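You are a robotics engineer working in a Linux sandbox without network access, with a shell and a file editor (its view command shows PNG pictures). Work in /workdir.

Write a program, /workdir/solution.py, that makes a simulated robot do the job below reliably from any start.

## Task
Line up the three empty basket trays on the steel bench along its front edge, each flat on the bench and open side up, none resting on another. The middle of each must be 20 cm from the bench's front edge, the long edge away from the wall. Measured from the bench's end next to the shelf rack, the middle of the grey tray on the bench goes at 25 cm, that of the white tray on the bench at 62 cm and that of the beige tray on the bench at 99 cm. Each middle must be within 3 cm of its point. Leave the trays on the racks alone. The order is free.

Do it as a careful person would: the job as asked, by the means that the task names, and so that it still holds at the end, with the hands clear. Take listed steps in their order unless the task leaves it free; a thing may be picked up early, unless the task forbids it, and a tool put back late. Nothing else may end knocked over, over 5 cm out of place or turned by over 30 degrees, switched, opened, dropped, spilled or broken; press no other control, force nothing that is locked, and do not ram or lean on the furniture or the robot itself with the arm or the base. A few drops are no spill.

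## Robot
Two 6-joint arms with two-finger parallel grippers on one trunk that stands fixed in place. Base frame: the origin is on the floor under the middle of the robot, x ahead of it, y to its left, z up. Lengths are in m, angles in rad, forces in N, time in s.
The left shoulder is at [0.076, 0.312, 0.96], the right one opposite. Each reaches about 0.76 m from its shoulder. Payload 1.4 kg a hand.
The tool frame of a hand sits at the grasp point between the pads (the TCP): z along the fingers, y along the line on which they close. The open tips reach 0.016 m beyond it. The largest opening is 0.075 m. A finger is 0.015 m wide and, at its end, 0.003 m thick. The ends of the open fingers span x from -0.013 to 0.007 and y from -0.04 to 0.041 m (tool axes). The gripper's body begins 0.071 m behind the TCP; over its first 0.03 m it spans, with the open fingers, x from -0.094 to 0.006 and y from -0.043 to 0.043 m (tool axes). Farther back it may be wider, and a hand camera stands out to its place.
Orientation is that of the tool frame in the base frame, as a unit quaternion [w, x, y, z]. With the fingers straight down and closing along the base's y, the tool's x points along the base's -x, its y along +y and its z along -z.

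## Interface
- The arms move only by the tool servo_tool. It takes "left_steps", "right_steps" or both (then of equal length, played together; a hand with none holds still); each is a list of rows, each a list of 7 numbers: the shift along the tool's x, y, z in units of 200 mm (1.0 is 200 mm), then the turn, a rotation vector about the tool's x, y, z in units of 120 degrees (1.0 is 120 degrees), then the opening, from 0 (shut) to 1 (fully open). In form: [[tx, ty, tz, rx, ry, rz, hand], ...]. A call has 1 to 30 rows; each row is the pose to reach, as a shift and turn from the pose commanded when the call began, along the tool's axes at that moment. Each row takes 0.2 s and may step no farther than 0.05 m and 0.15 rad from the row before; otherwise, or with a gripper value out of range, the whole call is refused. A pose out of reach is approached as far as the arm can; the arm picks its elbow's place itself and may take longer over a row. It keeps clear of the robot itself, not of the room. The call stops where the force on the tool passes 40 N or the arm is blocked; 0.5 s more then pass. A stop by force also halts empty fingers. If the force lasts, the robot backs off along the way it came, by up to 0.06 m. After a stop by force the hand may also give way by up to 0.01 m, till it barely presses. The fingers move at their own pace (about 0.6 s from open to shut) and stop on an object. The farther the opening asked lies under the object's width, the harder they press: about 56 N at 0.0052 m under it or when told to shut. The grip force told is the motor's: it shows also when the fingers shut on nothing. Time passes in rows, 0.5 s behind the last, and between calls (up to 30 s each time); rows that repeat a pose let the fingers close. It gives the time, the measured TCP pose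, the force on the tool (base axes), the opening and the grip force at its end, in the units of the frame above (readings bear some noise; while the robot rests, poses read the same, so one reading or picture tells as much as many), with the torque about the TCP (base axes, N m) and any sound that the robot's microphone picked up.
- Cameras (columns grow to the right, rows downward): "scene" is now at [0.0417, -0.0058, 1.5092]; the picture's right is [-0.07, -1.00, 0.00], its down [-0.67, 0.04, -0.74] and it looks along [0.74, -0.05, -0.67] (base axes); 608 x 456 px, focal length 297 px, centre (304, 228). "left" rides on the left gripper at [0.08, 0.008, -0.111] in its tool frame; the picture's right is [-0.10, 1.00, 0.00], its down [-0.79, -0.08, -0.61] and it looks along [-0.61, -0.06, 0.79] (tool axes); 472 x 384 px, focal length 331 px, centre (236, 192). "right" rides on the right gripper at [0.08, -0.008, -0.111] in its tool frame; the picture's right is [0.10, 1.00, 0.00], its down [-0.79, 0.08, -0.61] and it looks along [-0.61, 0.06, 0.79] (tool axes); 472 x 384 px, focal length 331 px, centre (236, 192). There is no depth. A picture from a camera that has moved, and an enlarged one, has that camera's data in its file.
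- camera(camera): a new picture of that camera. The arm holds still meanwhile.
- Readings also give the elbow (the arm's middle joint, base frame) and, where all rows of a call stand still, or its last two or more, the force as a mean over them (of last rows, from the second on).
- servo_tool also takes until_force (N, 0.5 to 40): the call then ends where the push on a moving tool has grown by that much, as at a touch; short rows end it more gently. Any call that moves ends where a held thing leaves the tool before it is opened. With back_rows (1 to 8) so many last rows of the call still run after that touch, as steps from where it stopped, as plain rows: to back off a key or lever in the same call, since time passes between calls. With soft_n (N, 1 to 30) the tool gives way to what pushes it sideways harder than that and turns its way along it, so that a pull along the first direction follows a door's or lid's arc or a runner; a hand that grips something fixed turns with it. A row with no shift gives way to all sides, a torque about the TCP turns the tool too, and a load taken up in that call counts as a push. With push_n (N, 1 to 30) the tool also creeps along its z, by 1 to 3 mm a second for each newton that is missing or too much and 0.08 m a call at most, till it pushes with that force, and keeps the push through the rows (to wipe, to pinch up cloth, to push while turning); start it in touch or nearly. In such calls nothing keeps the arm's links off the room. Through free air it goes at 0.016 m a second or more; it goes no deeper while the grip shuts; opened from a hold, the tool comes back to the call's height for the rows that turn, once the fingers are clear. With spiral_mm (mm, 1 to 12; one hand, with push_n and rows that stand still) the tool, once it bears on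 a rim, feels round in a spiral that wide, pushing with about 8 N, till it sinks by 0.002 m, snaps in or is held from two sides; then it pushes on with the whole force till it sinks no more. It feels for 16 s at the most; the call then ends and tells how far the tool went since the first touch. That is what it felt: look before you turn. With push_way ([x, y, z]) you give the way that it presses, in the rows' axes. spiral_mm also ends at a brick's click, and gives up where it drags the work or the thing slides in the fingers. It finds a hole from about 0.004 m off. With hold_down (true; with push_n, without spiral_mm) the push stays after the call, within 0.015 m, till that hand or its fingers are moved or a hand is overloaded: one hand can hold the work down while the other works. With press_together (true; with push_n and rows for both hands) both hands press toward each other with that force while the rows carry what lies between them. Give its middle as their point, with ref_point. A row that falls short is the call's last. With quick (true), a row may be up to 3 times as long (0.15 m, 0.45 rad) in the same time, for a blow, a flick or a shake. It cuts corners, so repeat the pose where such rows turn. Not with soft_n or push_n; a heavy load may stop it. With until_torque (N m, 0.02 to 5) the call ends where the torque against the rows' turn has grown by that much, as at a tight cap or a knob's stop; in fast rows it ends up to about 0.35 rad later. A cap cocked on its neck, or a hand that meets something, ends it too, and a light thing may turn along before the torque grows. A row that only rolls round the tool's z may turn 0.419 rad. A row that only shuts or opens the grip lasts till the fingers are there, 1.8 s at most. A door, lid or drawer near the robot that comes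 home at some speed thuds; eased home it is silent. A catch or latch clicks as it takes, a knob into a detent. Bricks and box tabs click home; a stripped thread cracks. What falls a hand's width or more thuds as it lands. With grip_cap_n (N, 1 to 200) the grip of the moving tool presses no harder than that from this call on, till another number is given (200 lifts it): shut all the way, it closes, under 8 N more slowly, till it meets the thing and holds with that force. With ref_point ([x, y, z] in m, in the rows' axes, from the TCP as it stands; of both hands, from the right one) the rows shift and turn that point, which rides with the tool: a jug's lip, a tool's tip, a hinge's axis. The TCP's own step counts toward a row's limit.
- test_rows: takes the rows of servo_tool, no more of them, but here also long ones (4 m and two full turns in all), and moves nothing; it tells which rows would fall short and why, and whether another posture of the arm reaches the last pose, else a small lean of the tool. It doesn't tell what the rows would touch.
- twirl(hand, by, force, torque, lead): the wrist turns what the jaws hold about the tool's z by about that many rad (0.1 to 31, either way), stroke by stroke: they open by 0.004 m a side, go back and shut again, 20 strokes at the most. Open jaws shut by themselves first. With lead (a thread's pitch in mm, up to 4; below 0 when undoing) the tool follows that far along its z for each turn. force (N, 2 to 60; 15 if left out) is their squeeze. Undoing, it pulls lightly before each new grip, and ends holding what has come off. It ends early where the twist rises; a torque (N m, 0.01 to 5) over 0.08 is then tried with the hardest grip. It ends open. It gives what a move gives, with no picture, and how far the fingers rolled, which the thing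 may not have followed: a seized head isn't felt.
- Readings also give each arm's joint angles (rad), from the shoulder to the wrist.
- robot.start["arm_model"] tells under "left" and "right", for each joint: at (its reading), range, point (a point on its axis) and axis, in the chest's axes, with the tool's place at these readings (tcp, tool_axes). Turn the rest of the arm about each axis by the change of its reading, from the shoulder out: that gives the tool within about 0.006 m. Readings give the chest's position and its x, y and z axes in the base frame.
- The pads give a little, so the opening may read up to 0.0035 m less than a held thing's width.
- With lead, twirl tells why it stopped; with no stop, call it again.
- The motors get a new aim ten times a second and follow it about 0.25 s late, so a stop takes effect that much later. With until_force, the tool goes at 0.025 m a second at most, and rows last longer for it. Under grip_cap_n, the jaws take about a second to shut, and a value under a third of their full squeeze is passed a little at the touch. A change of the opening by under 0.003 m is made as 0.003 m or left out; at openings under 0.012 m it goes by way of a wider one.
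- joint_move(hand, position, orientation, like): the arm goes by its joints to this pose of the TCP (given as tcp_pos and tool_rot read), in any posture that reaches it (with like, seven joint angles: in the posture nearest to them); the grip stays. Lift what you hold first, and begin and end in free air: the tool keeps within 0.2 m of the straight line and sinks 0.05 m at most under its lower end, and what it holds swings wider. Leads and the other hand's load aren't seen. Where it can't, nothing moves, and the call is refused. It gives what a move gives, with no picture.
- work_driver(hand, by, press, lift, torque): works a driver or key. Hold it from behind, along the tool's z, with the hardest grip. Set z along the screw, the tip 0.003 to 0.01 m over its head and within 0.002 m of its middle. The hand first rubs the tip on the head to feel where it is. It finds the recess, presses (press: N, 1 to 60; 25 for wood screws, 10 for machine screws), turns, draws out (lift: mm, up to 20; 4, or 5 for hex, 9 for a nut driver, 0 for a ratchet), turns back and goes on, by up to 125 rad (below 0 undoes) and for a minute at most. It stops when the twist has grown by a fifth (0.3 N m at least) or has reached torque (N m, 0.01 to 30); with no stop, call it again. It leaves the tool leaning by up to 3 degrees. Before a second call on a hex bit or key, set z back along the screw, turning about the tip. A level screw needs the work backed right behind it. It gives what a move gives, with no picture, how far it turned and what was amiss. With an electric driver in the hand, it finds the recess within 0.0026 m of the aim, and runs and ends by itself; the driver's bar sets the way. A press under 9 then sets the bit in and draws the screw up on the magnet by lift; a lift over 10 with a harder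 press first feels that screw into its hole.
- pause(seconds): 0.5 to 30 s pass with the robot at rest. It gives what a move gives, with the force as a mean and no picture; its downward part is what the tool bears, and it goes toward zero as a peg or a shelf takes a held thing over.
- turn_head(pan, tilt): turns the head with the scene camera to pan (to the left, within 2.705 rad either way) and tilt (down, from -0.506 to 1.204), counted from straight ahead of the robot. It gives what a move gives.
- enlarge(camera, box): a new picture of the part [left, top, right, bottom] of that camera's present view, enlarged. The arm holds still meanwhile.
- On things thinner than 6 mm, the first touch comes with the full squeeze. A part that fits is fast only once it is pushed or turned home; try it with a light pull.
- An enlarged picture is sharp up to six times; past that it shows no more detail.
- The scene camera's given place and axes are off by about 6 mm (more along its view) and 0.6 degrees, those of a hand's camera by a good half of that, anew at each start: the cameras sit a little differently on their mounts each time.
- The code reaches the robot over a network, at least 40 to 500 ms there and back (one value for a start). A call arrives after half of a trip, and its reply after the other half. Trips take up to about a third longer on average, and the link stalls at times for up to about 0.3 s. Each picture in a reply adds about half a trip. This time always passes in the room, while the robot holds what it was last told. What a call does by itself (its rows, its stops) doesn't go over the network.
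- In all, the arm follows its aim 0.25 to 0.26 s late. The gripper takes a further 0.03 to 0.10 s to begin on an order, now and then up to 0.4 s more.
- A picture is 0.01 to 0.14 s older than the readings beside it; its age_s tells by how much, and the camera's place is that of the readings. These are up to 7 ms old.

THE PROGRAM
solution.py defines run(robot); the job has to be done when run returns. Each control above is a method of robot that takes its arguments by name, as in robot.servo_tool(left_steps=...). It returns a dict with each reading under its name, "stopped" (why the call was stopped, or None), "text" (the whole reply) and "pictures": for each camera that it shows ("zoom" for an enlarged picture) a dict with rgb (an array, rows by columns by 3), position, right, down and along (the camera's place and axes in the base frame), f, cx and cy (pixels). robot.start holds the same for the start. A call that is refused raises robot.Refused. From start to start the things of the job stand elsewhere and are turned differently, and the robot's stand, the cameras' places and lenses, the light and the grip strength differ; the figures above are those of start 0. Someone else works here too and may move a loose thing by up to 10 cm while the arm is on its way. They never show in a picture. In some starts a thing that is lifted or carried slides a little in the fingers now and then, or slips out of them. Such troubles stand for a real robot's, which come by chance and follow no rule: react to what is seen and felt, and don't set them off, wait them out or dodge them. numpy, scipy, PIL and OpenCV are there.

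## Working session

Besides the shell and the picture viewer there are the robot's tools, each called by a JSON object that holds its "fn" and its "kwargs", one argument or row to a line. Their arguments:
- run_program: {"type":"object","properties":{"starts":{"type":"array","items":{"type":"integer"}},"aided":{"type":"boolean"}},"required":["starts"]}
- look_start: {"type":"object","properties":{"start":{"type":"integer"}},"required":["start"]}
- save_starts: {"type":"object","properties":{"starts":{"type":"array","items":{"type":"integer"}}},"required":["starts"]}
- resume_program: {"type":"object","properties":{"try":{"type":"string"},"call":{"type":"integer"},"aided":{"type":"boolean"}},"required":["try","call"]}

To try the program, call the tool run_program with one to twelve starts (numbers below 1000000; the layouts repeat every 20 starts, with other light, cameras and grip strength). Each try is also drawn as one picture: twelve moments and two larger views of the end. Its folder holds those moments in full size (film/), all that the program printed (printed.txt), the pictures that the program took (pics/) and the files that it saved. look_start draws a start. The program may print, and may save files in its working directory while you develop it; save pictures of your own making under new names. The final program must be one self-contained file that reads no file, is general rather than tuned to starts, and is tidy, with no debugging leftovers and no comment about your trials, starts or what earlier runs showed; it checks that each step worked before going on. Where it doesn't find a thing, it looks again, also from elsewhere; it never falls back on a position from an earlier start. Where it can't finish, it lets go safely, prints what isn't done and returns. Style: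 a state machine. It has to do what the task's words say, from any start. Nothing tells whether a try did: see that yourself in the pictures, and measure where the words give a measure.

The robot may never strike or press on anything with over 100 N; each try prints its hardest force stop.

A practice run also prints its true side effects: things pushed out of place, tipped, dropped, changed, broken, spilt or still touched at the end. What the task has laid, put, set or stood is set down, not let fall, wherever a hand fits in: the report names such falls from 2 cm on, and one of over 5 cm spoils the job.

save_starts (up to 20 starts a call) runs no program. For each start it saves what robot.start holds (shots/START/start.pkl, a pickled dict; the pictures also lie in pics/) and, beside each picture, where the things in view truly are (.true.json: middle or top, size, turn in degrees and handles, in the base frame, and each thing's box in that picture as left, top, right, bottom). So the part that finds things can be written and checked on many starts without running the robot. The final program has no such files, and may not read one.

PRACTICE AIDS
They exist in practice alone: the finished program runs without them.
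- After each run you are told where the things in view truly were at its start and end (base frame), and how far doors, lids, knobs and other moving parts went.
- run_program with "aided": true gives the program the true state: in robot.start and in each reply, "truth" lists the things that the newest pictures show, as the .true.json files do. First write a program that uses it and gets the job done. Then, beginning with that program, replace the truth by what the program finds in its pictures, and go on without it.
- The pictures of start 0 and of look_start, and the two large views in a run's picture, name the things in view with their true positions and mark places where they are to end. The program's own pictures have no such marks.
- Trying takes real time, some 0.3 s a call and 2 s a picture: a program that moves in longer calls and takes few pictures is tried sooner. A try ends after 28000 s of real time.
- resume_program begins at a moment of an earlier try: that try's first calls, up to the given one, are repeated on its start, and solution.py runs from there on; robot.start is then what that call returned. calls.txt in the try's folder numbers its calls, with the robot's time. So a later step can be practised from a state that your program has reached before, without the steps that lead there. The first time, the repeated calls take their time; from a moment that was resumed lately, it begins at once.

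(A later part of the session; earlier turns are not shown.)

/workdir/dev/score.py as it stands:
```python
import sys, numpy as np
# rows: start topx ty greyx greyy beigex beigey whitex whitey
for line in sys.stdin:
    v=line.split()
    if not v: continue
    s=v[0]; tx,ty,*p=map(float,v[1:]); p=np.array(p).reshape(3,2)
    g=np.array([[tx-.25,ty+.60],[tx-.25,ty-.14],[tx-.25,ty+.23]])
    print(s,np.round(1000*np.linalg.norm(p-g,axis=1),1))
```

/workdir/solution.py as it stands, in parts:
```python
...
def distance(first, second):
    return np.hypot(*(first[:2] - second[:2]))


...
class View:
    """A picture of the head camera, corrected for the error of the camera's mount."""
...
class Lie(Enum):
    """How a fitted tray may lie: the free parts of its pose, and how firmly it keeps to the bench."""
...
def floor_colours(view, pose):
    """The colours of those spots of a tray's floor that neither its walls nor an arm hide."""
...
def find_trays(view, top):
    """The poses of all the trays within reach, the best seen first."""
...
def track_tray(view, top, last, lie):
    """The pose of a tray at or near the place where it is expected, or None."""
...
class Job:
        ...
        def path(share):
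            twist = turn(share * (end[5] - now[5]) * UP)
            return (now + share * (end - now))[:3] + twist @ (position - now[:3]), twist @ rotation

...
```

View /workdir/runs/012_start1007/film.png

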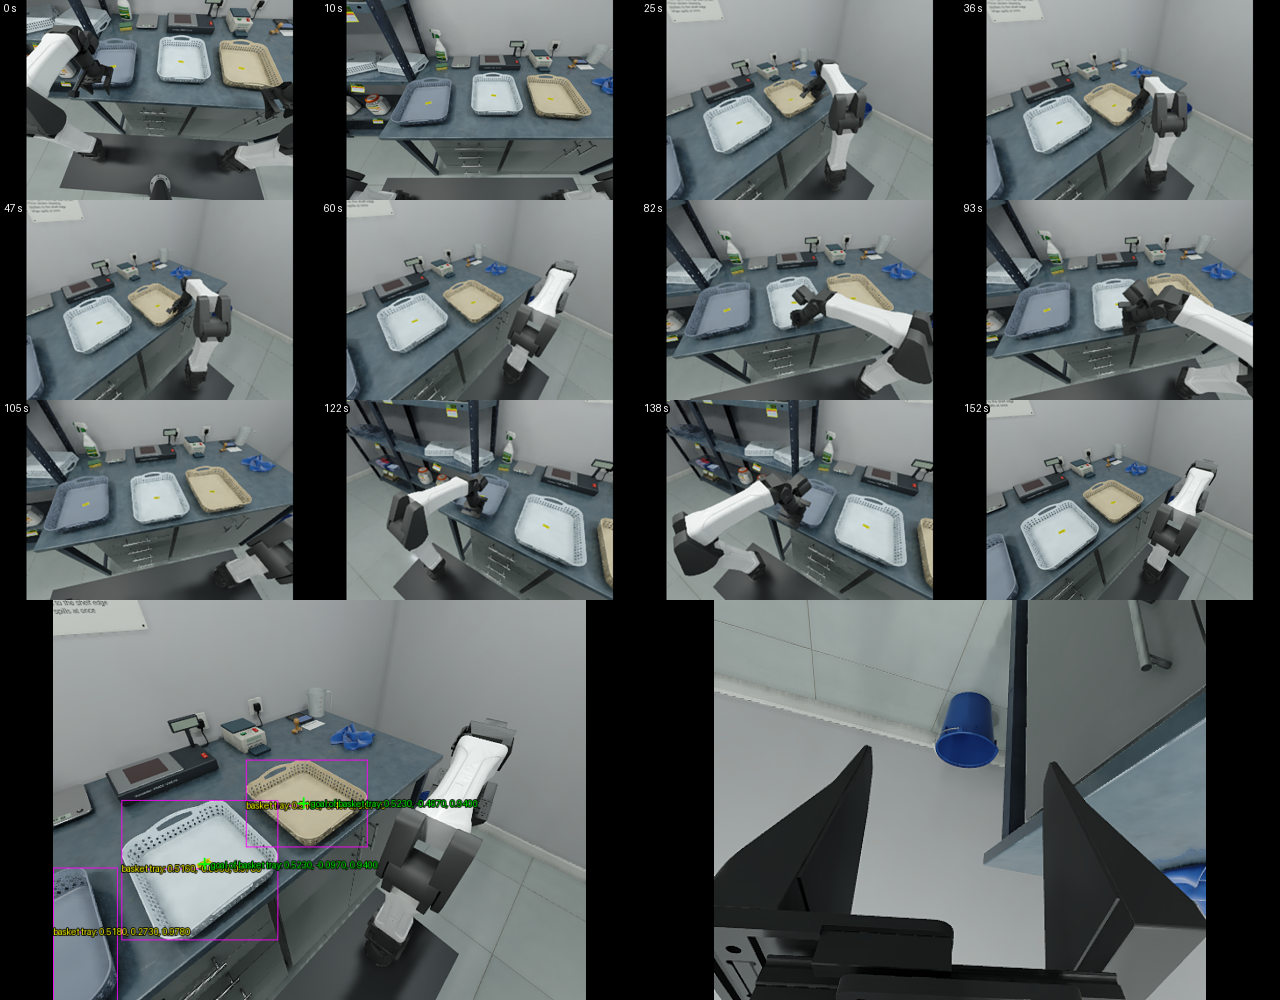

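{"fn": "run_program", "kwargs": {
  "starts": [1010,1011,1012,1013,1014,1015,1016,1017,1018,1019],
  "aided": false
}}

```text
start 1010: the program ran to its end; ended at 148 s after 78 calls; force stops 0; side effects: none; picture: runs/013_start1010/film.png
truly, at the start (base frame, m): basket tray middle [0.582, 0.175, 0.978], turned 5.0 degrees; stocking bench top top [0.773, -0.377, 0.94], turned -90.0 degrees; basket tray middle [0.548, -0.604, 0.978], turned -5.0 degrees; basket tray middle [0.592, -0.162, 0.978], turned 0.0 degrees
truly, at the end (base frame, m): basket tray middle [0.52, 0.214, 0.978], turned -1.0 degrees; stocking bench top top [0.773, -0.377, 0.94], turned -90.0 degrees; basket tray middle [0.517, -0.518, 0.978], turned 0.0 degrees; basket tray middle [0.515, -0.15, 0.978], turned 0.0 degrees
truly, parts that move: top drawer unit drawer slides from 0 (shut) to 465 (open) mm: 0 at the start, 0 to 0 on the way, 0 at the end
Done: the grey tray is 0.4 cm from its place.
Done: the white tray is 0.5 cm from its place.
Done: the beige tray is 0.3 cm from its place.

start 1011: the program ran to its end; ended at 126 s after 80 calls; force stops 0; side effects: none; picture: runs/013_start1011/film.png
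truly, at the start (base frame, m): basket tray middle [0.568, 0.377, 0.978], turned 5.0 degrees; stocking bench top top [0.773, -0.277, 0.94], turned -90.0 degrees; basket tray middle [0.593, -0.473, 0.978], turned -5.0 degrees; basket tray middle [0.626, -0.061, 0.978], turned 0.0 degrees; top drawer unit drawer middle [0.575, 0.12, 0.753], slid to 0.0 (shut 0.0, open 0.465)
truly, at the end (base frame, m): basket tray middle [0.518, 0.321, 0.978], turned 1.0 degrees; stocking bench top top [0.773, -0.277, 0.94], turned -90.0 degrees; basket tray middle [0.514, -0.418, 0.978], turned 0.0 degrees; basket tray middle [0.518, -0.047, 0.978], turned 0.0 degrees
truly, parts that move: top drawer unit drawer slides from 0 (shut) to 465 (open) mm: 0 at the start, 0 to 0 on the way, 0 at the end
Done: the grey tray is 0.3 cm from its place.
Done: the white tray is 0.4 cm from its place.
Done: the beige tray is 0.6 cm from its place.

start 1012: the program ran to its end; ended at 133 s after 79 calls; force stops 0; side effects: none; picture: runs/013_start1012/film.png
truly, at the start (base frame, m): basket tray middle [0.597, 0.316, 0.978], turned 5.0 degrees; stocking bench top top [0.773, -0.327, 0.94], turned -90.0 degrees; basket tray middle [0.601, -0.554, 0.978], turned -5.0 degrees; basket tray middle [0.618, -0.108, 0.978], turned 0.0 degrees
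truly, at the end (base frame, m): basket tray middle [0.515, 0.275, 0.978], turned 2.0 degrees; stocking bench top top [0.773, -0.327, 0.94], turned -90.0 degrees; basket tray middle [0.518, -0.47, 0.978], turned 0.0 degrees; basket tray middle [0.524, -0.098, 0.978], turned 0.0 degrees
truly, parts that move: top drawer unit drawer slides from 0 (shut) to 465 (open) mm: 0 at the start, 0 to 0 on the way, 0 at the end
Done: the grey tray is 0.9 cm from its place.
Done: the white tray is 0.5 cm from its place.
Done: the beige tray is 0.3 cm from its place.

start 1013: the program ran to its end; ended at 138 s after 82 calls; force stops 0; side effects: none; picture: runs/013_start1013/film.png
truly, at the start (base frame, m): basket tray middle [0.588, 0.32, 0.978], turned 5.0 degrees; stocking bench top top [0.773, -0.327, 0.94], turned -90.0 degrees; basket tray middle [0.565, -0.535, 0.978], turned -5.0 degrees; basket tray middle [0.62, -0.09, 0.978], turned 0.0 degrees
truly, at the end (base frame, m): basket tray middle [0.519, 0.269, 0.978], turned -1.0 degrees; stocking bench top top [0.773, -0.327, 0.94], turned -90.0 degrees; basket tray middle [0.52, -0.469, 0.978], turned 1.0 degrees; basket tray middle [0.517, -0.096, 0.978], turned 1.0 degrees
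truly, parts that move: top drawer unit drawer slides from 0 (shut) to 465 (open) mm: 0 at the start, 0 to 0 on the way, 0 at the end; second drawer unit drawer slides from 0 (shut) to 465 (open) mm: 0 at the start, 0 to 0 on the way, 0 at the end
Done: the grey tray is 0.1 cm from its place.
Done: the white tray is 0.6 cm from its place.
Done: the beige tray is 0.2 cm from its place.

start 1014: the program ran to its end; ended at 123 s after 83 calls; force stops 0; side effects: none; picture: runs/013_start1014/film.png
truly, at the start (base frame, m): basket tray middle [0.611, 0.304, 0.978], turned 5.0 degrees; stocking bench top top [0.773, -0.377, 0.94], turned -90.0 degrees; basket tray middle [0.587, -0.486, 0.978], turned -5.0 degrees; basket tray middle [0.599, -0.133, 0.978], turned 0.0 degrees
truly, at the end (base frame, m): basket tray middle [0.515, 0.214, 0.978], turned -1.0 degrees; stocking bench top top [0.773, -0.377, 0.94], turned -90.0 degrees; basket tray middle [0.521, -0.517, 0.978], turned 0.0 degrees; basket tray middle [0.514, -0.151, 0.978], turned -1.0 degrees
truly, parts that move: top drawer unit drawer slides from 0 (shut) to 465 (open) mm: 0 at the start, 0 to 0 on the way, 0 at the end
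Done: the grey tray is 0.8 cm from its place.
Done: the white tray is 0.6 cm from its place.
Done: the beige tray is 0.0 cm from its place.

start 1015: the program ran to its end; ended at 141 s after 83 calls; force stops 0; side effects: none; picture: runs/013_start1015/film.png
truly, at the start (base frame, m): basket tray middle [0.602, 0.451, 0.978], turned 5.0 degrees; stocking bench top top [0.773, -0.227, 0.94], turned -90.0 degrees; basket tray middle [0.599, -0.391, 0.978], turned -5.0 degrees; basket tray middle [0.593, 0.003, 0.978], turned 0.0 degrees
truly, at the end (base frame, m): basket tray middle [0.522, 0.365, 0.978], turned 0.0 degrees; stocking bench top top [0.773, -0.227, 0.94], turned -90.0 degrees; basket tray middle [0.515, -0.364, 0.978], turned 1.0 degrees; basket tray middle [0.52, -0.002, 0.978], turned 0.0 degrees
truly, parts that move: top drawer unit drawer slides from 0 (shut) to 465 (open) mm: 0 at the start, 0 to 0 on the way, 0 at the end; second drawer unit drawer slides from 0 (shut) to 465 (open) mm: 0 at the start, 0 to 0 on the way, 0 at the end
Done: the grey tray is 0.2 cm from its place.
Done: the white tray is 0.2 cm from its place.
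Done: the beige tray is 0.7 cm from its place.

start 1016: the program ran to its end; ended at 137 s after 84 calls; force stops 0; side effects: none; picture: runs/013_start1016/film.png
truly, at the start (base frame, m): basket tray middle [0.598, 0.33, 0.978], turned 5.0 degrees; stocking bench top top [0.773, -0.327, 0.94], turned -90.0 degrees; basket tray middle [0.617, -0.461, 0.978], turned -5.0 degrees; basket tray middle [0.623, -0.081, 0.978], turned 0.0 degrees
truly, at the end (base frame, m): basket tray middle [0.516, 0.261, 0.978], turned -2.0 degrees; stocking bench top top [0.773, -0.327, 0.94], turned -90.0 degrees; basket tray middle [0.518, -0.461, 0.978], turned 1.0 degrees; basket tray middle [0.519, -0.097, 0.978], turned 1.0 degrees
truly, parts that move: top drawer unit drawer slides from 0 (shut) to 465 (open) mm: 0 at the start, 0 to 0 on the way, 0 at the end
Done: the grey tray is 0.9 cm from its place.
Done: the white tray is 0.2 cm from its place.
Done: the beige tray is 0.7 cm from its place.

start 1017: the program ran to its end; ended at 143 s after 84 calls; force stops 0; side effects: none; picture: runs/013_start1017/film.png
truly, at the start (base frame, m): basket tray middle [0.602, 0.394, 0.978], turned 5.0 degrees; stocking bench top top [0.773, -0.227, 0.94], turned -90.0 degrees; basket tray middle [0.563, -0.458, 0.978], turned -5.0 degrees; basket tray middle [0.601, -0.003, 0.978], turned 0.0 degrees
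truly, at the end (base frame, m): basket tray middle [0.518, 0.365, 0.978], turned -1.0 degrees; stocking bench top top [0.773, -0.227, 0.94], turned -90.0 degrees; basket tray middle [0.517, -0.37, 0.978], turned 0.0 degrees; basket tray middle [0.517, 0.003, 0.978], turned 0.0 degrees
truly, parts that move: top drawer unit drawer slides from 0 (shut) to 465 (open) mm: 0 at the start, 0 to 0 on the way, 0 at the end
Done: the grey tray is 0.4 cm from its place.
Done: the white tray is 0.5 cm from its place.
Done: the beige tray is 0.3 cm from its place.

start 1018: the program ran to its end; ended at 135 s after 79 calls; force stops 0; side effects: none; picture: runs/013_start1018/film.png
truly, at the start (base frame, m): basket tray middle [0.554, 0.287, 0.978], turned 5.0 degrees; stocking bench top top [0.773, -0.377, 0.94], turned -90.0 degrees; basket tray middle [0.606, -0.471, 0.978], turned -5.0 degrees; basket tray middle [0.597, -0.129, 0.978], turned 0.0 degrees
truly, at the end (base frame, m): basket tray middle [0.519, 0.224, 0.978], turned 1.0 degrees; stocking bench top top [0.773, -0.377, 0.94], turned -90.0 degrees; basket tray middle [0.518, -0.523, 0.978], turned -1.0 degrees; basket tray middle [0.517, -0.151, 0.978], turned -1.0 degrees
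truly, parts that move: top drawer unit drawer slides from 0 (shut) to 465 (open) mm: 0 at the start, 0 to 0 on the way, 0 at the end; second drawer unit drawer slides from 0 (shut) to 465 (open) mm: 0 at the start, 0 to 0 on the way, 0 at the end
Done: the grey tray is 0.6 cm from its place.
Done: the white tray is 0.3 cm from its place.
Done: the beige tray is 0.6 cm from its place.

start 1019: the program ran to its end; ended at 122 s after 78 calls; force stops 0; side effects: none; picture: runs/013_start1019/film.png
truly, at the start (base frame, m): basket tray middle [0.652, 0.343, 0.978], turned 5.0 degrees; stocking bench top top [0.823, -0.277, 0.94], turned -90.0 degrees; basket tray middle [0.66, -0.423, 0.978], turned -5.0 degrees; basket tray middle [0.649, -0.031, 0.978], turned 0.0 degrees
truly, at the end (base frame, m): basket tray middle [0.569, 0.316, 0.978], turned -1.0 degrees; stocking bench top top [0.823, -0.277, 0.94], turned -90.0 degrees; basket tray middle [0.569, -0.418, 0.978], turned 1.0 degrees; basket tray middle [0.57, -0.051, 0.978], turned 0.0 degrees
truly, parts that move: top drawer unit drawer slides from 0 (shut) to 465 (open) mm: 0 at the start, 0 to 0 on the way, 0 at the end
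Done: the grey tray is 0.2 cm from its place.
Done: the white tray is 0.1 cm from its place.
Done: the beige tray is 0.2 cm from its place.
```

```bash
cd /workdir && python dev/score.py <<'EOF'
1010 .773 -.377 .52 .214 .517 -.518 .515 -.15
1011 .773 -.277 .518 .321 .514 -.418 .518 -.047
1012 .773 -.327 .515 .275 .518 -.47 .524 -.098
1013 .773 -.327 .519 .269 .52 -.469 .517 -.096
1014 .773 -.377 .515 .214 .521 -.517 .514 -.151
1015 .773 -.227 .522 .365 .515 -.364 .52 -.002
1016 .773 -.327 .516 .261 .518 -.461 .519 -.097
1017 .773 -.227 .518 .365 .517 -.37 .517 .003
1018 .773 -.377 .519 .224 .518 -.523 .517 -.151
1019 .823 -.277 .569 .316 .569 -.418 .57 -.051
EOF
cmp solution.py runs/013_start1019/solution.py && echo same
```

```text
1010 [9.5 6.1 8.5]
1011 [5.4 9.1 5. ]
1012 [8.2 5.8 1.4]
1013 [5.7 3.6 6.1]
1014 [12.   2.   9.8]
1015 [8.1 8.5 5.8]
1016 [13.9  7.8  4. ]
1017 [9.4 6.7 6. ]
1018 [4.1 7.8 7.2]
1019 [8.1 4.1 5. ]
same
```

View /workdir/runs/013_start1016/film.png

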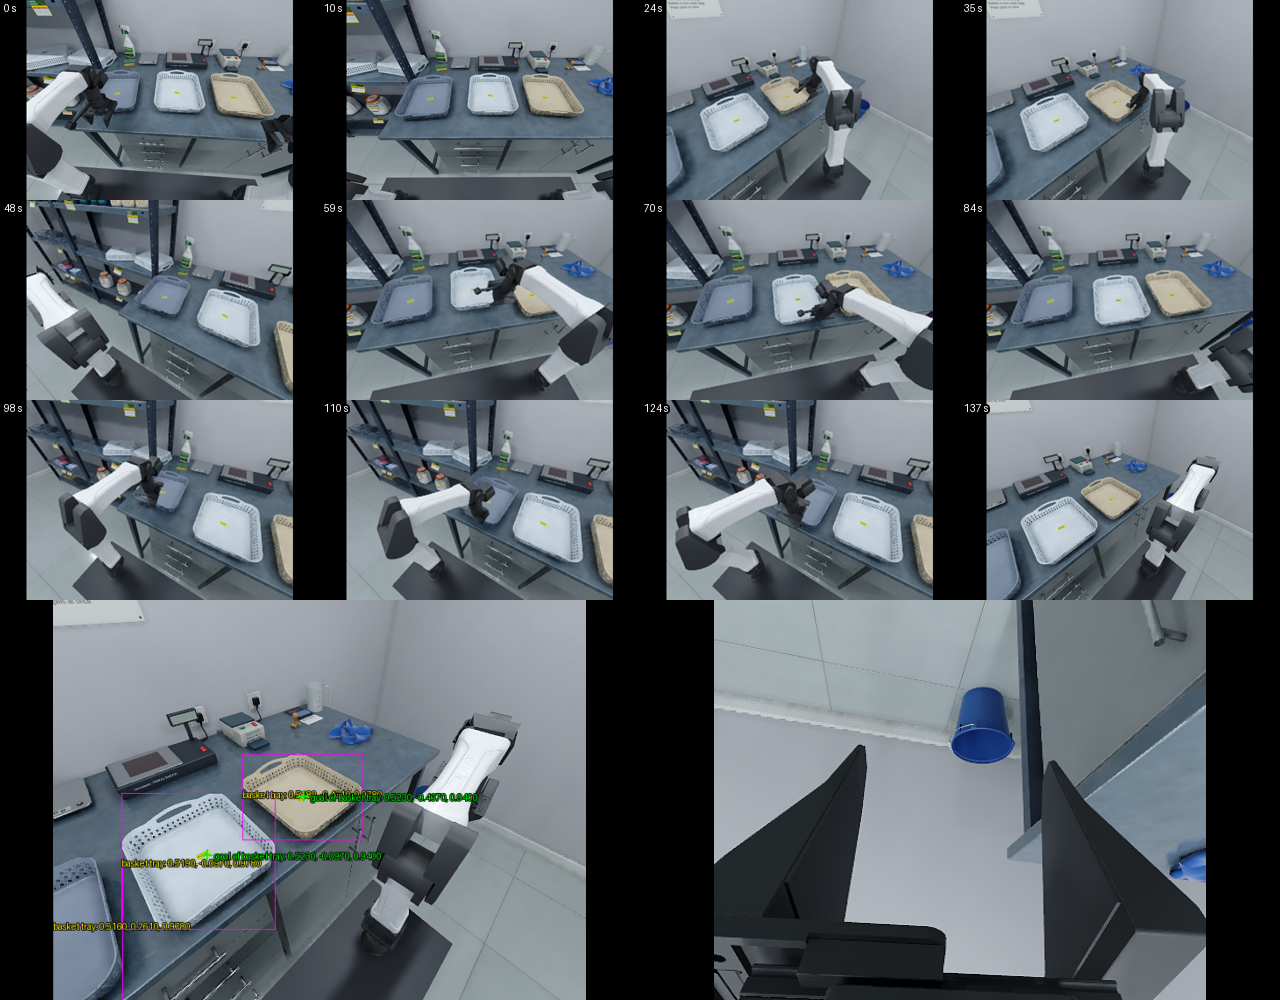

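{"fn": "run_program", "kwargs": {
  "starts": [20346,48129,77519,131070,250002,333335,404817,512344,678901,745213,861247,990058],
  "aided": false
}}

```text
start 20346: the program ran to its end; ended at 139 s after 80 calls; force stops 0; side effects: none; picture: runs/014_start20346/film.png
truly, at the start (base frame, m): basket tray middle [0.625, 0.413, 0.978], turned 5.0 degrees; stocking bench top top [0.823, -0.277, 0.94], turned -90.0 degrees; basket tray middle [0.666, -0.374, 0.978], turned -5.0 degrees; basket tray middle [0.644, -0.037, 0.978], turned 0.0 degrees
truly, at the end (base frame, m): basket tray middle [0.564, 0.322, 0.978], turned 0.0 degrees; stocking bench top top [0.823, -0.277, 0.94], turned -90.0 degrees; basket tray middle [0.569, -0.419, 0.978], turned 0.0 degrees; basket tray middle [0.571, -0.053, 0.978], turned -1.0 degrees
truly, parts that move: top drawer unit drawer slides from 0 (shut) to 465 (open) mm: 0 at the start, 0 to 0 on the way, 0 at the end
Done: the grey tray is 0.7 cm from its place.
Done: the white tray is 0.4 cm from its place.
Done: the beige tray is 0.2 cm from its place.

start 48129: the program ran to its end; ended at 162 s after 81 calls; force stops 0; side effects: none; picture: runs/014_start48129/film.png
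truly, at the start (base frame, m): basket tray middle [0.629, 0.372, 0.978], turned 5.0 degrees; stocking bench top top [0.823, -0.177, 0.94], turned -90.0 degrees; basket tray middle [0.662, -0.367, 0.978], turned -5.0 degrees; basket tray middle [0.674, 0.037, 0.978], turned 0.0 degrees; top drawer unit drawer middle [0.625, 0.22, 0.753], slid to 0.0 (shut 0.0, open 0.465)
truly, at the end (base frame, m): basket tray middle [0.568, 0.417, 0.978], turned 0.0 degrees; stocking bench top top [0.823, -0.177, 0.94], turned -90.0 degrees; basket tray middle [0.567, -0.318, 0.978], turned 0.0 degrees; basket tray middle [0.571, 0.049, 0.978], turned 0.0 degrees
truly, parts that move: top drawer unit drawer slides from 0 (shut) to 465 (open) mm: 0 at the start, 0 to 0 on the way, 0 at the end; second drawer unit drawer slides from 0 (shut) to 465 (open) mm: 0 at the start, 0 to 0 on the way, 0 at the end
Done: the grey tray is 0.2 cm from its place.
Done: the white tray is 0.2 cm from its place.
Done: the beige tray is 0.4 cm from its place.

start 77519: the program ran to its end; ended at 147 s after 78 calls; force stops 0; side effects: none; picture: runs/014_start77519/film.png
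truly, at the start (base frame, m): basket tray middle [0.652, 0.343, 0.978], turned 5.0 degrees; stocking bench top top [0.823, -0.277, 0.94], turned -90.0 degrees; basket tray middle [0.66, -0.423, 0.978], turned -5.0 degrees; basket tray middle [0.649, -0.031, 0.978], turned 0.0 degrees
truly, at the end (base frame, m): basket tray middle [0.569, 0.317, 0.978], turned 0.0 degrees; stocking bench top top [0.823, -0.277, 0.94], turned -90.0 degrees; basket tray middle [0.57, -0.418, 0.978], turned 1.0 degrees; basket tray middle [0.571, -0.05, 0.978], turned 0.0 degrees
truly, parts that move: top drawer unit drawer slides from 0 (shut) to 465 (open) mm: 0 at the start, 0 to 0 on the way, 0 at the end
Done: the grey tray is 0.2 cm from its place.
Done: the white tray is 0.2 cm from its place.
Done: the beige tray is 0.2 cm from its place.

start 131070: the program ran to its end; ended at 132 s after 75 calls; force stops 0; side effects: none; picture: runs/014_start131070/film.png
truly, at the start (base frame, m): basket tray middle [0.582, 0.175, 0.978], turned 5.0 degrees; stocking bench top top [0.773, -0.377, 0.94], turned -90.0 degrees; basket tray middle [0.548, -0.604, 0.978], turned -5.0 degrees; basket tray middle [0.592, -0.162, 0.978], turned 0.0 degrees
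truly, at the end (base frame, m): basket tray middle [0.524, 0.214, 0.978], turned -1.0 degrees; stocking bench top top [0.773, -0.377, 0.94], turned -90.0 degrees; basket tray middle [0.521, -0.519, 0.978], turned 0.0 degrees; basket tray middle [0.519, -0.146, 0.978], turned 1.0 degrees
truly, parts that move: top drawer unit drawer slides from 0 (shut) to 465 (open) mm: 0 at the start, 0 to 0 on the way, 0 at the end
Done: the grey tray is 0.5 cm from its place.
Done: the white tray is 0.4 cm from its place.
Done: the beige tray is 0.1 cm from its place.

start 250002: the program ran to its end; ended at 156 s after 80 calls; force stops 0; side effects: none; picture: runs/014_start250002/film.png
truly, at the start (base frame, m): basket tray middle [0.6, 0.486, 0.978], turned 5.0 degrees; stocking bench top top [0.773, -0.127, 0.94], turned -90.0 degrees; basket tray middle [0.598, -0.297, 0.978], turned -5.0 degrees; basket tray middle [0.622, 0.113, 0.978], turned 0.0 degrees
truly, at the end (base frame, m): basket tray middle [0.514, 0.463, 0.978], turned -1.0 degrees; stocking bench top top [0.773, -0.127, 0.94], turned -90.0 degrees; basket tray middle [0.518, -0.27, 0.978], turned 0.0 degrees; basket tray middle [0.517, 0.097, 0.978], turned 0.0 degrees
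truly, parts that move: top drawer unit drawer slides from 0 (shut) to 465 (open) mm: 0 at the start, 0 to 0 on the way, 0 at the end
Done: the grey tray is 0.7 cm from its place.
Done: the white tray is 0.4 cm from its place.
Done: the beige tray is 0.2 cm from its place.

start 333335: the program ran to its end; ended at 160 s after 83 calls; force stops 0; side effects: none; picture: runs/014_start333335/film.png
truly, at the start (base frame, m): basket tray middle [0.602, 0.451, 0.978], turned 5.0 degrees; stocking bench top top [0.773, -0.227, 0.94], turned -90.0 degrees; basket tray middle [0.599, -0.391, 0.978], turned -5.0 degrees; basket tray middle [0.593, 0.003, 0.978], turned 0.0 degrees
truly, at the end (base frame, m): basket tray middle [0.522, 0.364, 0.978], turned -1.0 degrees; stocking bench top top [0.773, -0.227, 0.94], turned -90.0 degrees; basket tray middle [0.518, -0.364, 0.978], turned 2.0 degrees; basket tray middle [0.519, -0.004, 0.978], turned -1.0 degrees
truly, parts that move: top drawer unit drawer slides from 0 (shut) to 465 (open) mm: 0 at the start, 0 to 0 on the way, 0 at the end; second drawer unit drawer slides from 0 (shut) to 465 (open) mm: 0 at the start, 0 to 0 on the way, 0 at the end
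Done: the grey tray is 0.4 cm from its place.
Done: the white tray is 0.4 cm from its place.
Done: the beige tray is 0.7 cm from its place.

start 404817: the program ran to its end; ended at 155 s after 84 calls; force stops 0; side effects: none; picture: runs/014_start404817/film.png
truly, at the start (base frame, m): basket tray middle [0.602, 0.394, 0.978], turned 5.0 degrees; stocking bench top top [0.773, -0.227, 0.94], turned -90.0 degrees; basket tray middle [0.563, -0.458, 0.978], turned -5.0 degrees; basket tray middle [0.601, -0.003, 0.978], turned 0.0 degrees
truly, at the end (base frame, m): basket tray middle [0.52, 0.365, 0.978], turned -1.0 degrees; stocking bench top top [0.773, -0.227, 0.94], turned -90.0 degrees; basket tray middle [0.517, -0.369, 0.978], turned 0.0 degrees; basket tray middle [0.518, 0.002, 0.978], turned 0.0 degrees
truly, parts that move: top drawer unit drawer slides from 0 (shut) to 465 (open) mm: 0 at the start, 0 to 0 on the way, 0 at the end
Done: the grey tray is 0.3 cm from its place.
Done: the white tray is 0.3 cm from its place.
Done: the beige tray is 0.3 cm from its place.

start 512344: the program ran to its end; ended at 128 s after 80 calls; force stops 0; side effects: none; picture: runs/014_start512344/film.png
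truly, at the start (base frame, m): basket tray middle [0.609, 0.384, 0.978], turned 5.0 degrees; stocking bench top top [0.773, -0.277, 0.94], turned -90.0 degrees; basket tray middle [0.604, -0.401, 0.978], turned -5.0 degrees; basket tray middle [0.619, -0.059, 0.978], turned 0.0 degrees
truly, at the end (base frame, m): basket tray middle [0.517, 0.314, 0.978], turned -1.0 degrees; stocking bench top top [0.773, -0.277, 0.94], turned -90.0 degrees; basket tray middle [0.522, -0.421, 0.978], turned 0.0 degrees; basket tray middle [0.522, -0.053, 0.978], turned -1.0 degrees
truly, parts that move: top drawer unit drawer slides from 0 (shut) to 465 (open) mm: 0 at the start, 0 to 0 on the way, 0 at the end
Done: the grey tray is 0.6 cm from its place.
Done: the white tray is 0.3 cm from its place.
Done: the beige tray is 0.2 cm from its place.

start 678901: the program ran to its end; ended at 118 s after 79 calls; force stops 0; side effects: none; picture: runs/014_start678901/film.png
truly, at the start (base frame, m): basket tray middle [0.58, 0.311, 0.978], turned 5.0 degrees; stocking bench top top [0.773, -0.377, 0.94], turned -90.0 degrees; basket tray middle [0.601, -0.557, 0.978], turned -5.0 degrees; basket tray middle [0.624, -0.133, 0.978], turned 0.0 degrees
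truly, at the end (base frame, m): basket tray middle [0.518, 0.216, 0.978], turned -1.0 degrees; stocking bench top top [0.773, -0.377, 0.94], turned -90.0 degrees; basket tray middle [0.518, -0.516, 0.978], turned 1.0 degrees; basket tray middle [0.519, -0.141, 0.978], turned 2.0 degrees
truly, parts that move: top drawer unit drawer slides from 0 (shut) to 465 (open) mm: 0 at the start, 0 to 0 on the way, 0 at the end; second drawer unit drawer slides from 0 (shut) to 465 (open) mm: 0 at the start, 0 to 0 on the way, 0 at the end
Done: the grey tray is 0.3 cm from its place.
Done: the white tray is 0.8 cm from its place.
Done: the beige tray is 0.4 cm from its place.

start 745213: the program ran to its end; ended at 158 s after 82 calls; force stops 0; side effects: none; picture: runs/014_start745213/film.png
truly, at the start (base frame, m): basket tray middle [0.588, 0.32, 0.978], turned 5.0 degrees; stocking bench top top [0.773, -0.327, 0.94], turned -90.0 degrees; basket tray middle [0.565, -0.535, 0.978], turned -5.0 degrees; basket tray middle [0.62, -0.09, 0.978], turned 0.0 degrees
truly, at the end (base frame, m): basket tray middle [0.521, 0.269, 0.978], turned 0.0 degrees; stocking bench top top [0.773, -0.327, 0.94], turned -90.0 degrees; basket tray middle [0.52, -0.469, 0.978], turned 0.0 degrees; basket tray middle [0.52, -0.095, 0.978], turned 1.0 degrees
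truly, parts that move: top drawer unit drawer slides from 0 (shut) to 465 (open) mm: 0 at the start, 0 to 0 on the way, 0 at the end; second drawer unit drawer slides from 0 (shut) to 465 (open) mm: 0 at the start, 0 to 0 on the way, 0 at the end
Done: the grey tray is 0.1 cm from its place.
Done: the white tray is 0.5 cm from its place.
Done: the beige tray is 0.1 cm from its place.

start 861247: the program ran to its end; ended at 145 s after 86 calls; force stops 0; side effects: none; picture: runs/014_start861247/film.png
truly, at the start (base frame, m): basket tray middle [0.56, 0.334, 0.978], turned 5.0 degrees; stocking bench top top [0.773, -0.327, 0.94], turned -90.0 degrees; basket tray middle [0.601, -0.476, 0.978], turned -5.0 degrees; basket tray middle [0.621, -0.097, 0.978], turned 0.0 degrees
truly, at the end (base frame, m): basket tray middle [0.518, 0.275, 0.978], turned 1.0 degrees; stocking bench top top [0.773, -0.327, 0.94], turned -90.0 degrees; basket tray middle [0.516, -0.466, 0.978], turned 0.0 degrees; basket tray middle [0.516, -0.097, 0.978], turned 1.0 degrees
truly, parts that move: top drawer unit drawer slides from 0 (shut) to 465 (open) mm: 0 at the start, 0 to 0 on the way, 0 at the end
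Done: the grey tray is 0.7 cm from its place.
Done: the white tray is 0.5 cm from its place.
Done: the beige tray is 0.5 cm from its place.

start 990058: the program ran to its end; ended at 119 s after 79 calls; force stops 0; side effects: none; picture: runs/014_start990058/film.png
truly, at the start (base frame, m): basket tray middle [0.554, 0.287, 0.978], turned 5.0 degrees; stocking bench top top [0.773, -0.377, 0.94], turned -90.0 degrees; basket tray middle [0.606, -0.471, 0.978], turned -5.0 degrees; basket tray middle [0.597, -0.129, 0.978], turned 0.0 degrees
truly, at the end (base frame, m): basket tray middle [0.518, 0.223, 0.978], turned 1.0 degrees; stocking bench top top [0.773, -0.377, 0.94], turned -90.0 degrees; basket tray middle [0.52, -0.523, 0.978], turned -1.0 degrees; basket tray middle [0.518, -0.152, 0.978], turned -1.0 degrees
truly, parts that move: top drawer unit drawer slides from 0 (shut) to 465 (open) mm: 0 at the start, 0 to 0 on the way, 0 at the end; second drawer unit drawer slides from 0 (shut) to 465 (open) mm: 0 at the start, 0 to 0 on the way, 0 at the end
Done: the grey tray is 0.5 cm from its place.
Done: the white tray is 0.3 cm from its place.
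Done: the beige tray is 0.5 cm from its place.
```

```bash
cd /workdir && python dev/score.py <<'EOF'
20346 .823 -.277 .564 .322 .569 -.419 .571 -.053
48129 .823 -.177 .568 .417 .567 -.318 .571 .049
77519 .823 -.277 .569 .317 .57 -.418 .571 -.05
131070 .773 -.377 .524 .214 .521 -.519 .519 -.146
250002 .773 -.127 .514 .463 .518 -.27 .517 .097
333335 .773 -.227 .522 .364 .518 -.364 .519 -.004
404817 .773 -.227 .52 .365 .517 -.369 .518 .002
512344 .773 -.277 .517 .314 .522 -.421 .522 -.053
678901 .773 -.377 .518 .216 .518 -.516 .519 -.141
745213 .773 -.327 .521 .269 .52 -.469 .52 -.095
861247 .773 -.327 .518 .275 .516 -.466 .516 -.097
990058 .773 -.377 .518 .223 .52 -.523 .518 -.152
EOF
ls runs/014_start20346/pics | head -20; head -22 runs/014_start20346/calls.txt | cut -c1-140; cat runs/014_start20346/pics/$(ls runs/014_start20346/pics | grep json | sed -n 5p)
```

```text
20346 [9.1 4.5 6.3]
48129 [7.8 6.1 4.5]
77519 [7.2 3.2 3.6]
131070 [9.1 2.8 4.1]
250002 [13.5  5.8  8.5]
333335 [9.1 5.8 8.1]
404817 [8.5 6.3 5.1]
512344 [10.8  4.1  6.1]
678901 [8.6 5.1 7.2]
745213 [4.5 3.6 3.6]
861247 [5.4 7.1 7. ]
990058 [5.  6.7 7.1]
000_left.json
000_left.png
000_right.json
000_right.png
000_scene.json
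000_scene.png
005_scene.json
005_scene.png
007_zoom.json
007_zoom.png
009_zoom.json
009_zoom.png
012_zoom.json
012_zoom.png
014_zoom.json
014_zoom.png
018_zoom.json
018_zoom.png
020_zoom.json
020_zoom.png
1 4.4 s servo_tool
2 8.8 s servo_tool
3 10.1 s turn_head
4 10.2 s camera
5 12.2 s turn_head
6 12.4 s enlarge
7 14.0 s turn_head
8 14.1 s enlarge
9 15.9 s turn_head
10 16.0 s enlarge
11 17.7 s turn_head
12 17.8 s enlarge
13 20.1 s turn_head
14 24.7 s servo_tool
15 24.8 s enlarge
16 29.5 s servo_tool
17 29.7 s enlarge
18 31.2 s servo_tool
19 34.8 s servo_tool
20 36.5 s servo_tool
21 36.7 s enlarge
22 38.0 s servo_tool
{"position": [0.0319, -0.0457, 1.5141], "right": [-0.5058, -0.8627, 0.0], "down": [-0.5423, 0.318, -0.7777], "along": [0.6709, -0.3933, -0.6287], "f": 428.7, "cx": 304.0, "cy": 228.0, "age_s": 0.097}
```

```bash
cd /workdir && cat > dev/margins.py <<'EOF'
import glob, json, sys, numpy as np
from PIL import Image
sys.path.insert(0,'/workdir')
import solution as S
def view(p):
    d=json.load(open(p[:-4]+'.json')); d['rgb']=np.array(Image.open(p).convert('RGB'))
    return S.View(d,np.zeros(6),np.zeros((0,4)))
out=[]
for r in sorted(glob.glob('runs/01[234]_start*')):
    scenes=sorted(glob.glob(r+'/pics/*_scene.png'))[1:]
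    zooms=sorted(glob.glob(r+'/pics/*_zoom.png'))[:3]
    trays=[]
    for p in scenes:
        for t in S.find_trays(view(p),0.94):
            if len(trays)<3 and all(S.distance(t,o)>0.2 for o in trays): trays.append(t)
    trays.sort(key=lambda t:t[1])
    cols=[]
    for t,p in zip(trays,zooms):
        v=view(p); s=S.track_tray(v,0.94,t,S.Lie.UNCALIBRATED)
        cols.append(np.median(S.floor_colours(v,s),axis=0))
    b,w,g=cols
    warm=lambda c:np.log(c[0]/c[2])
    out.append((len(scenes),warm(b)-warm(w),warm(b)-warm(g),w.sum()/g.sum(),w.max()))
out=np.array(out)
print('n',len(out)); print('overviews, warmth b-w (>0.08), b-g, white/grey (>1.12), white max'); print(out.min(0).round(2)); print(out.max(0).round(2))
EOF
python dev/margins.py; cmp solution.py runs/014_start990058/solution.py && echo "solution.py is the tested file"
```

```text
n 32
overviews, warmth b-w (>0.08), b-g, white/grey (>1.12), white max
[  1.     0.25   0.39   1.39 166.03]
[  1.     0.34   0.51   1.67 237.41]
solution.py is the tested file
```

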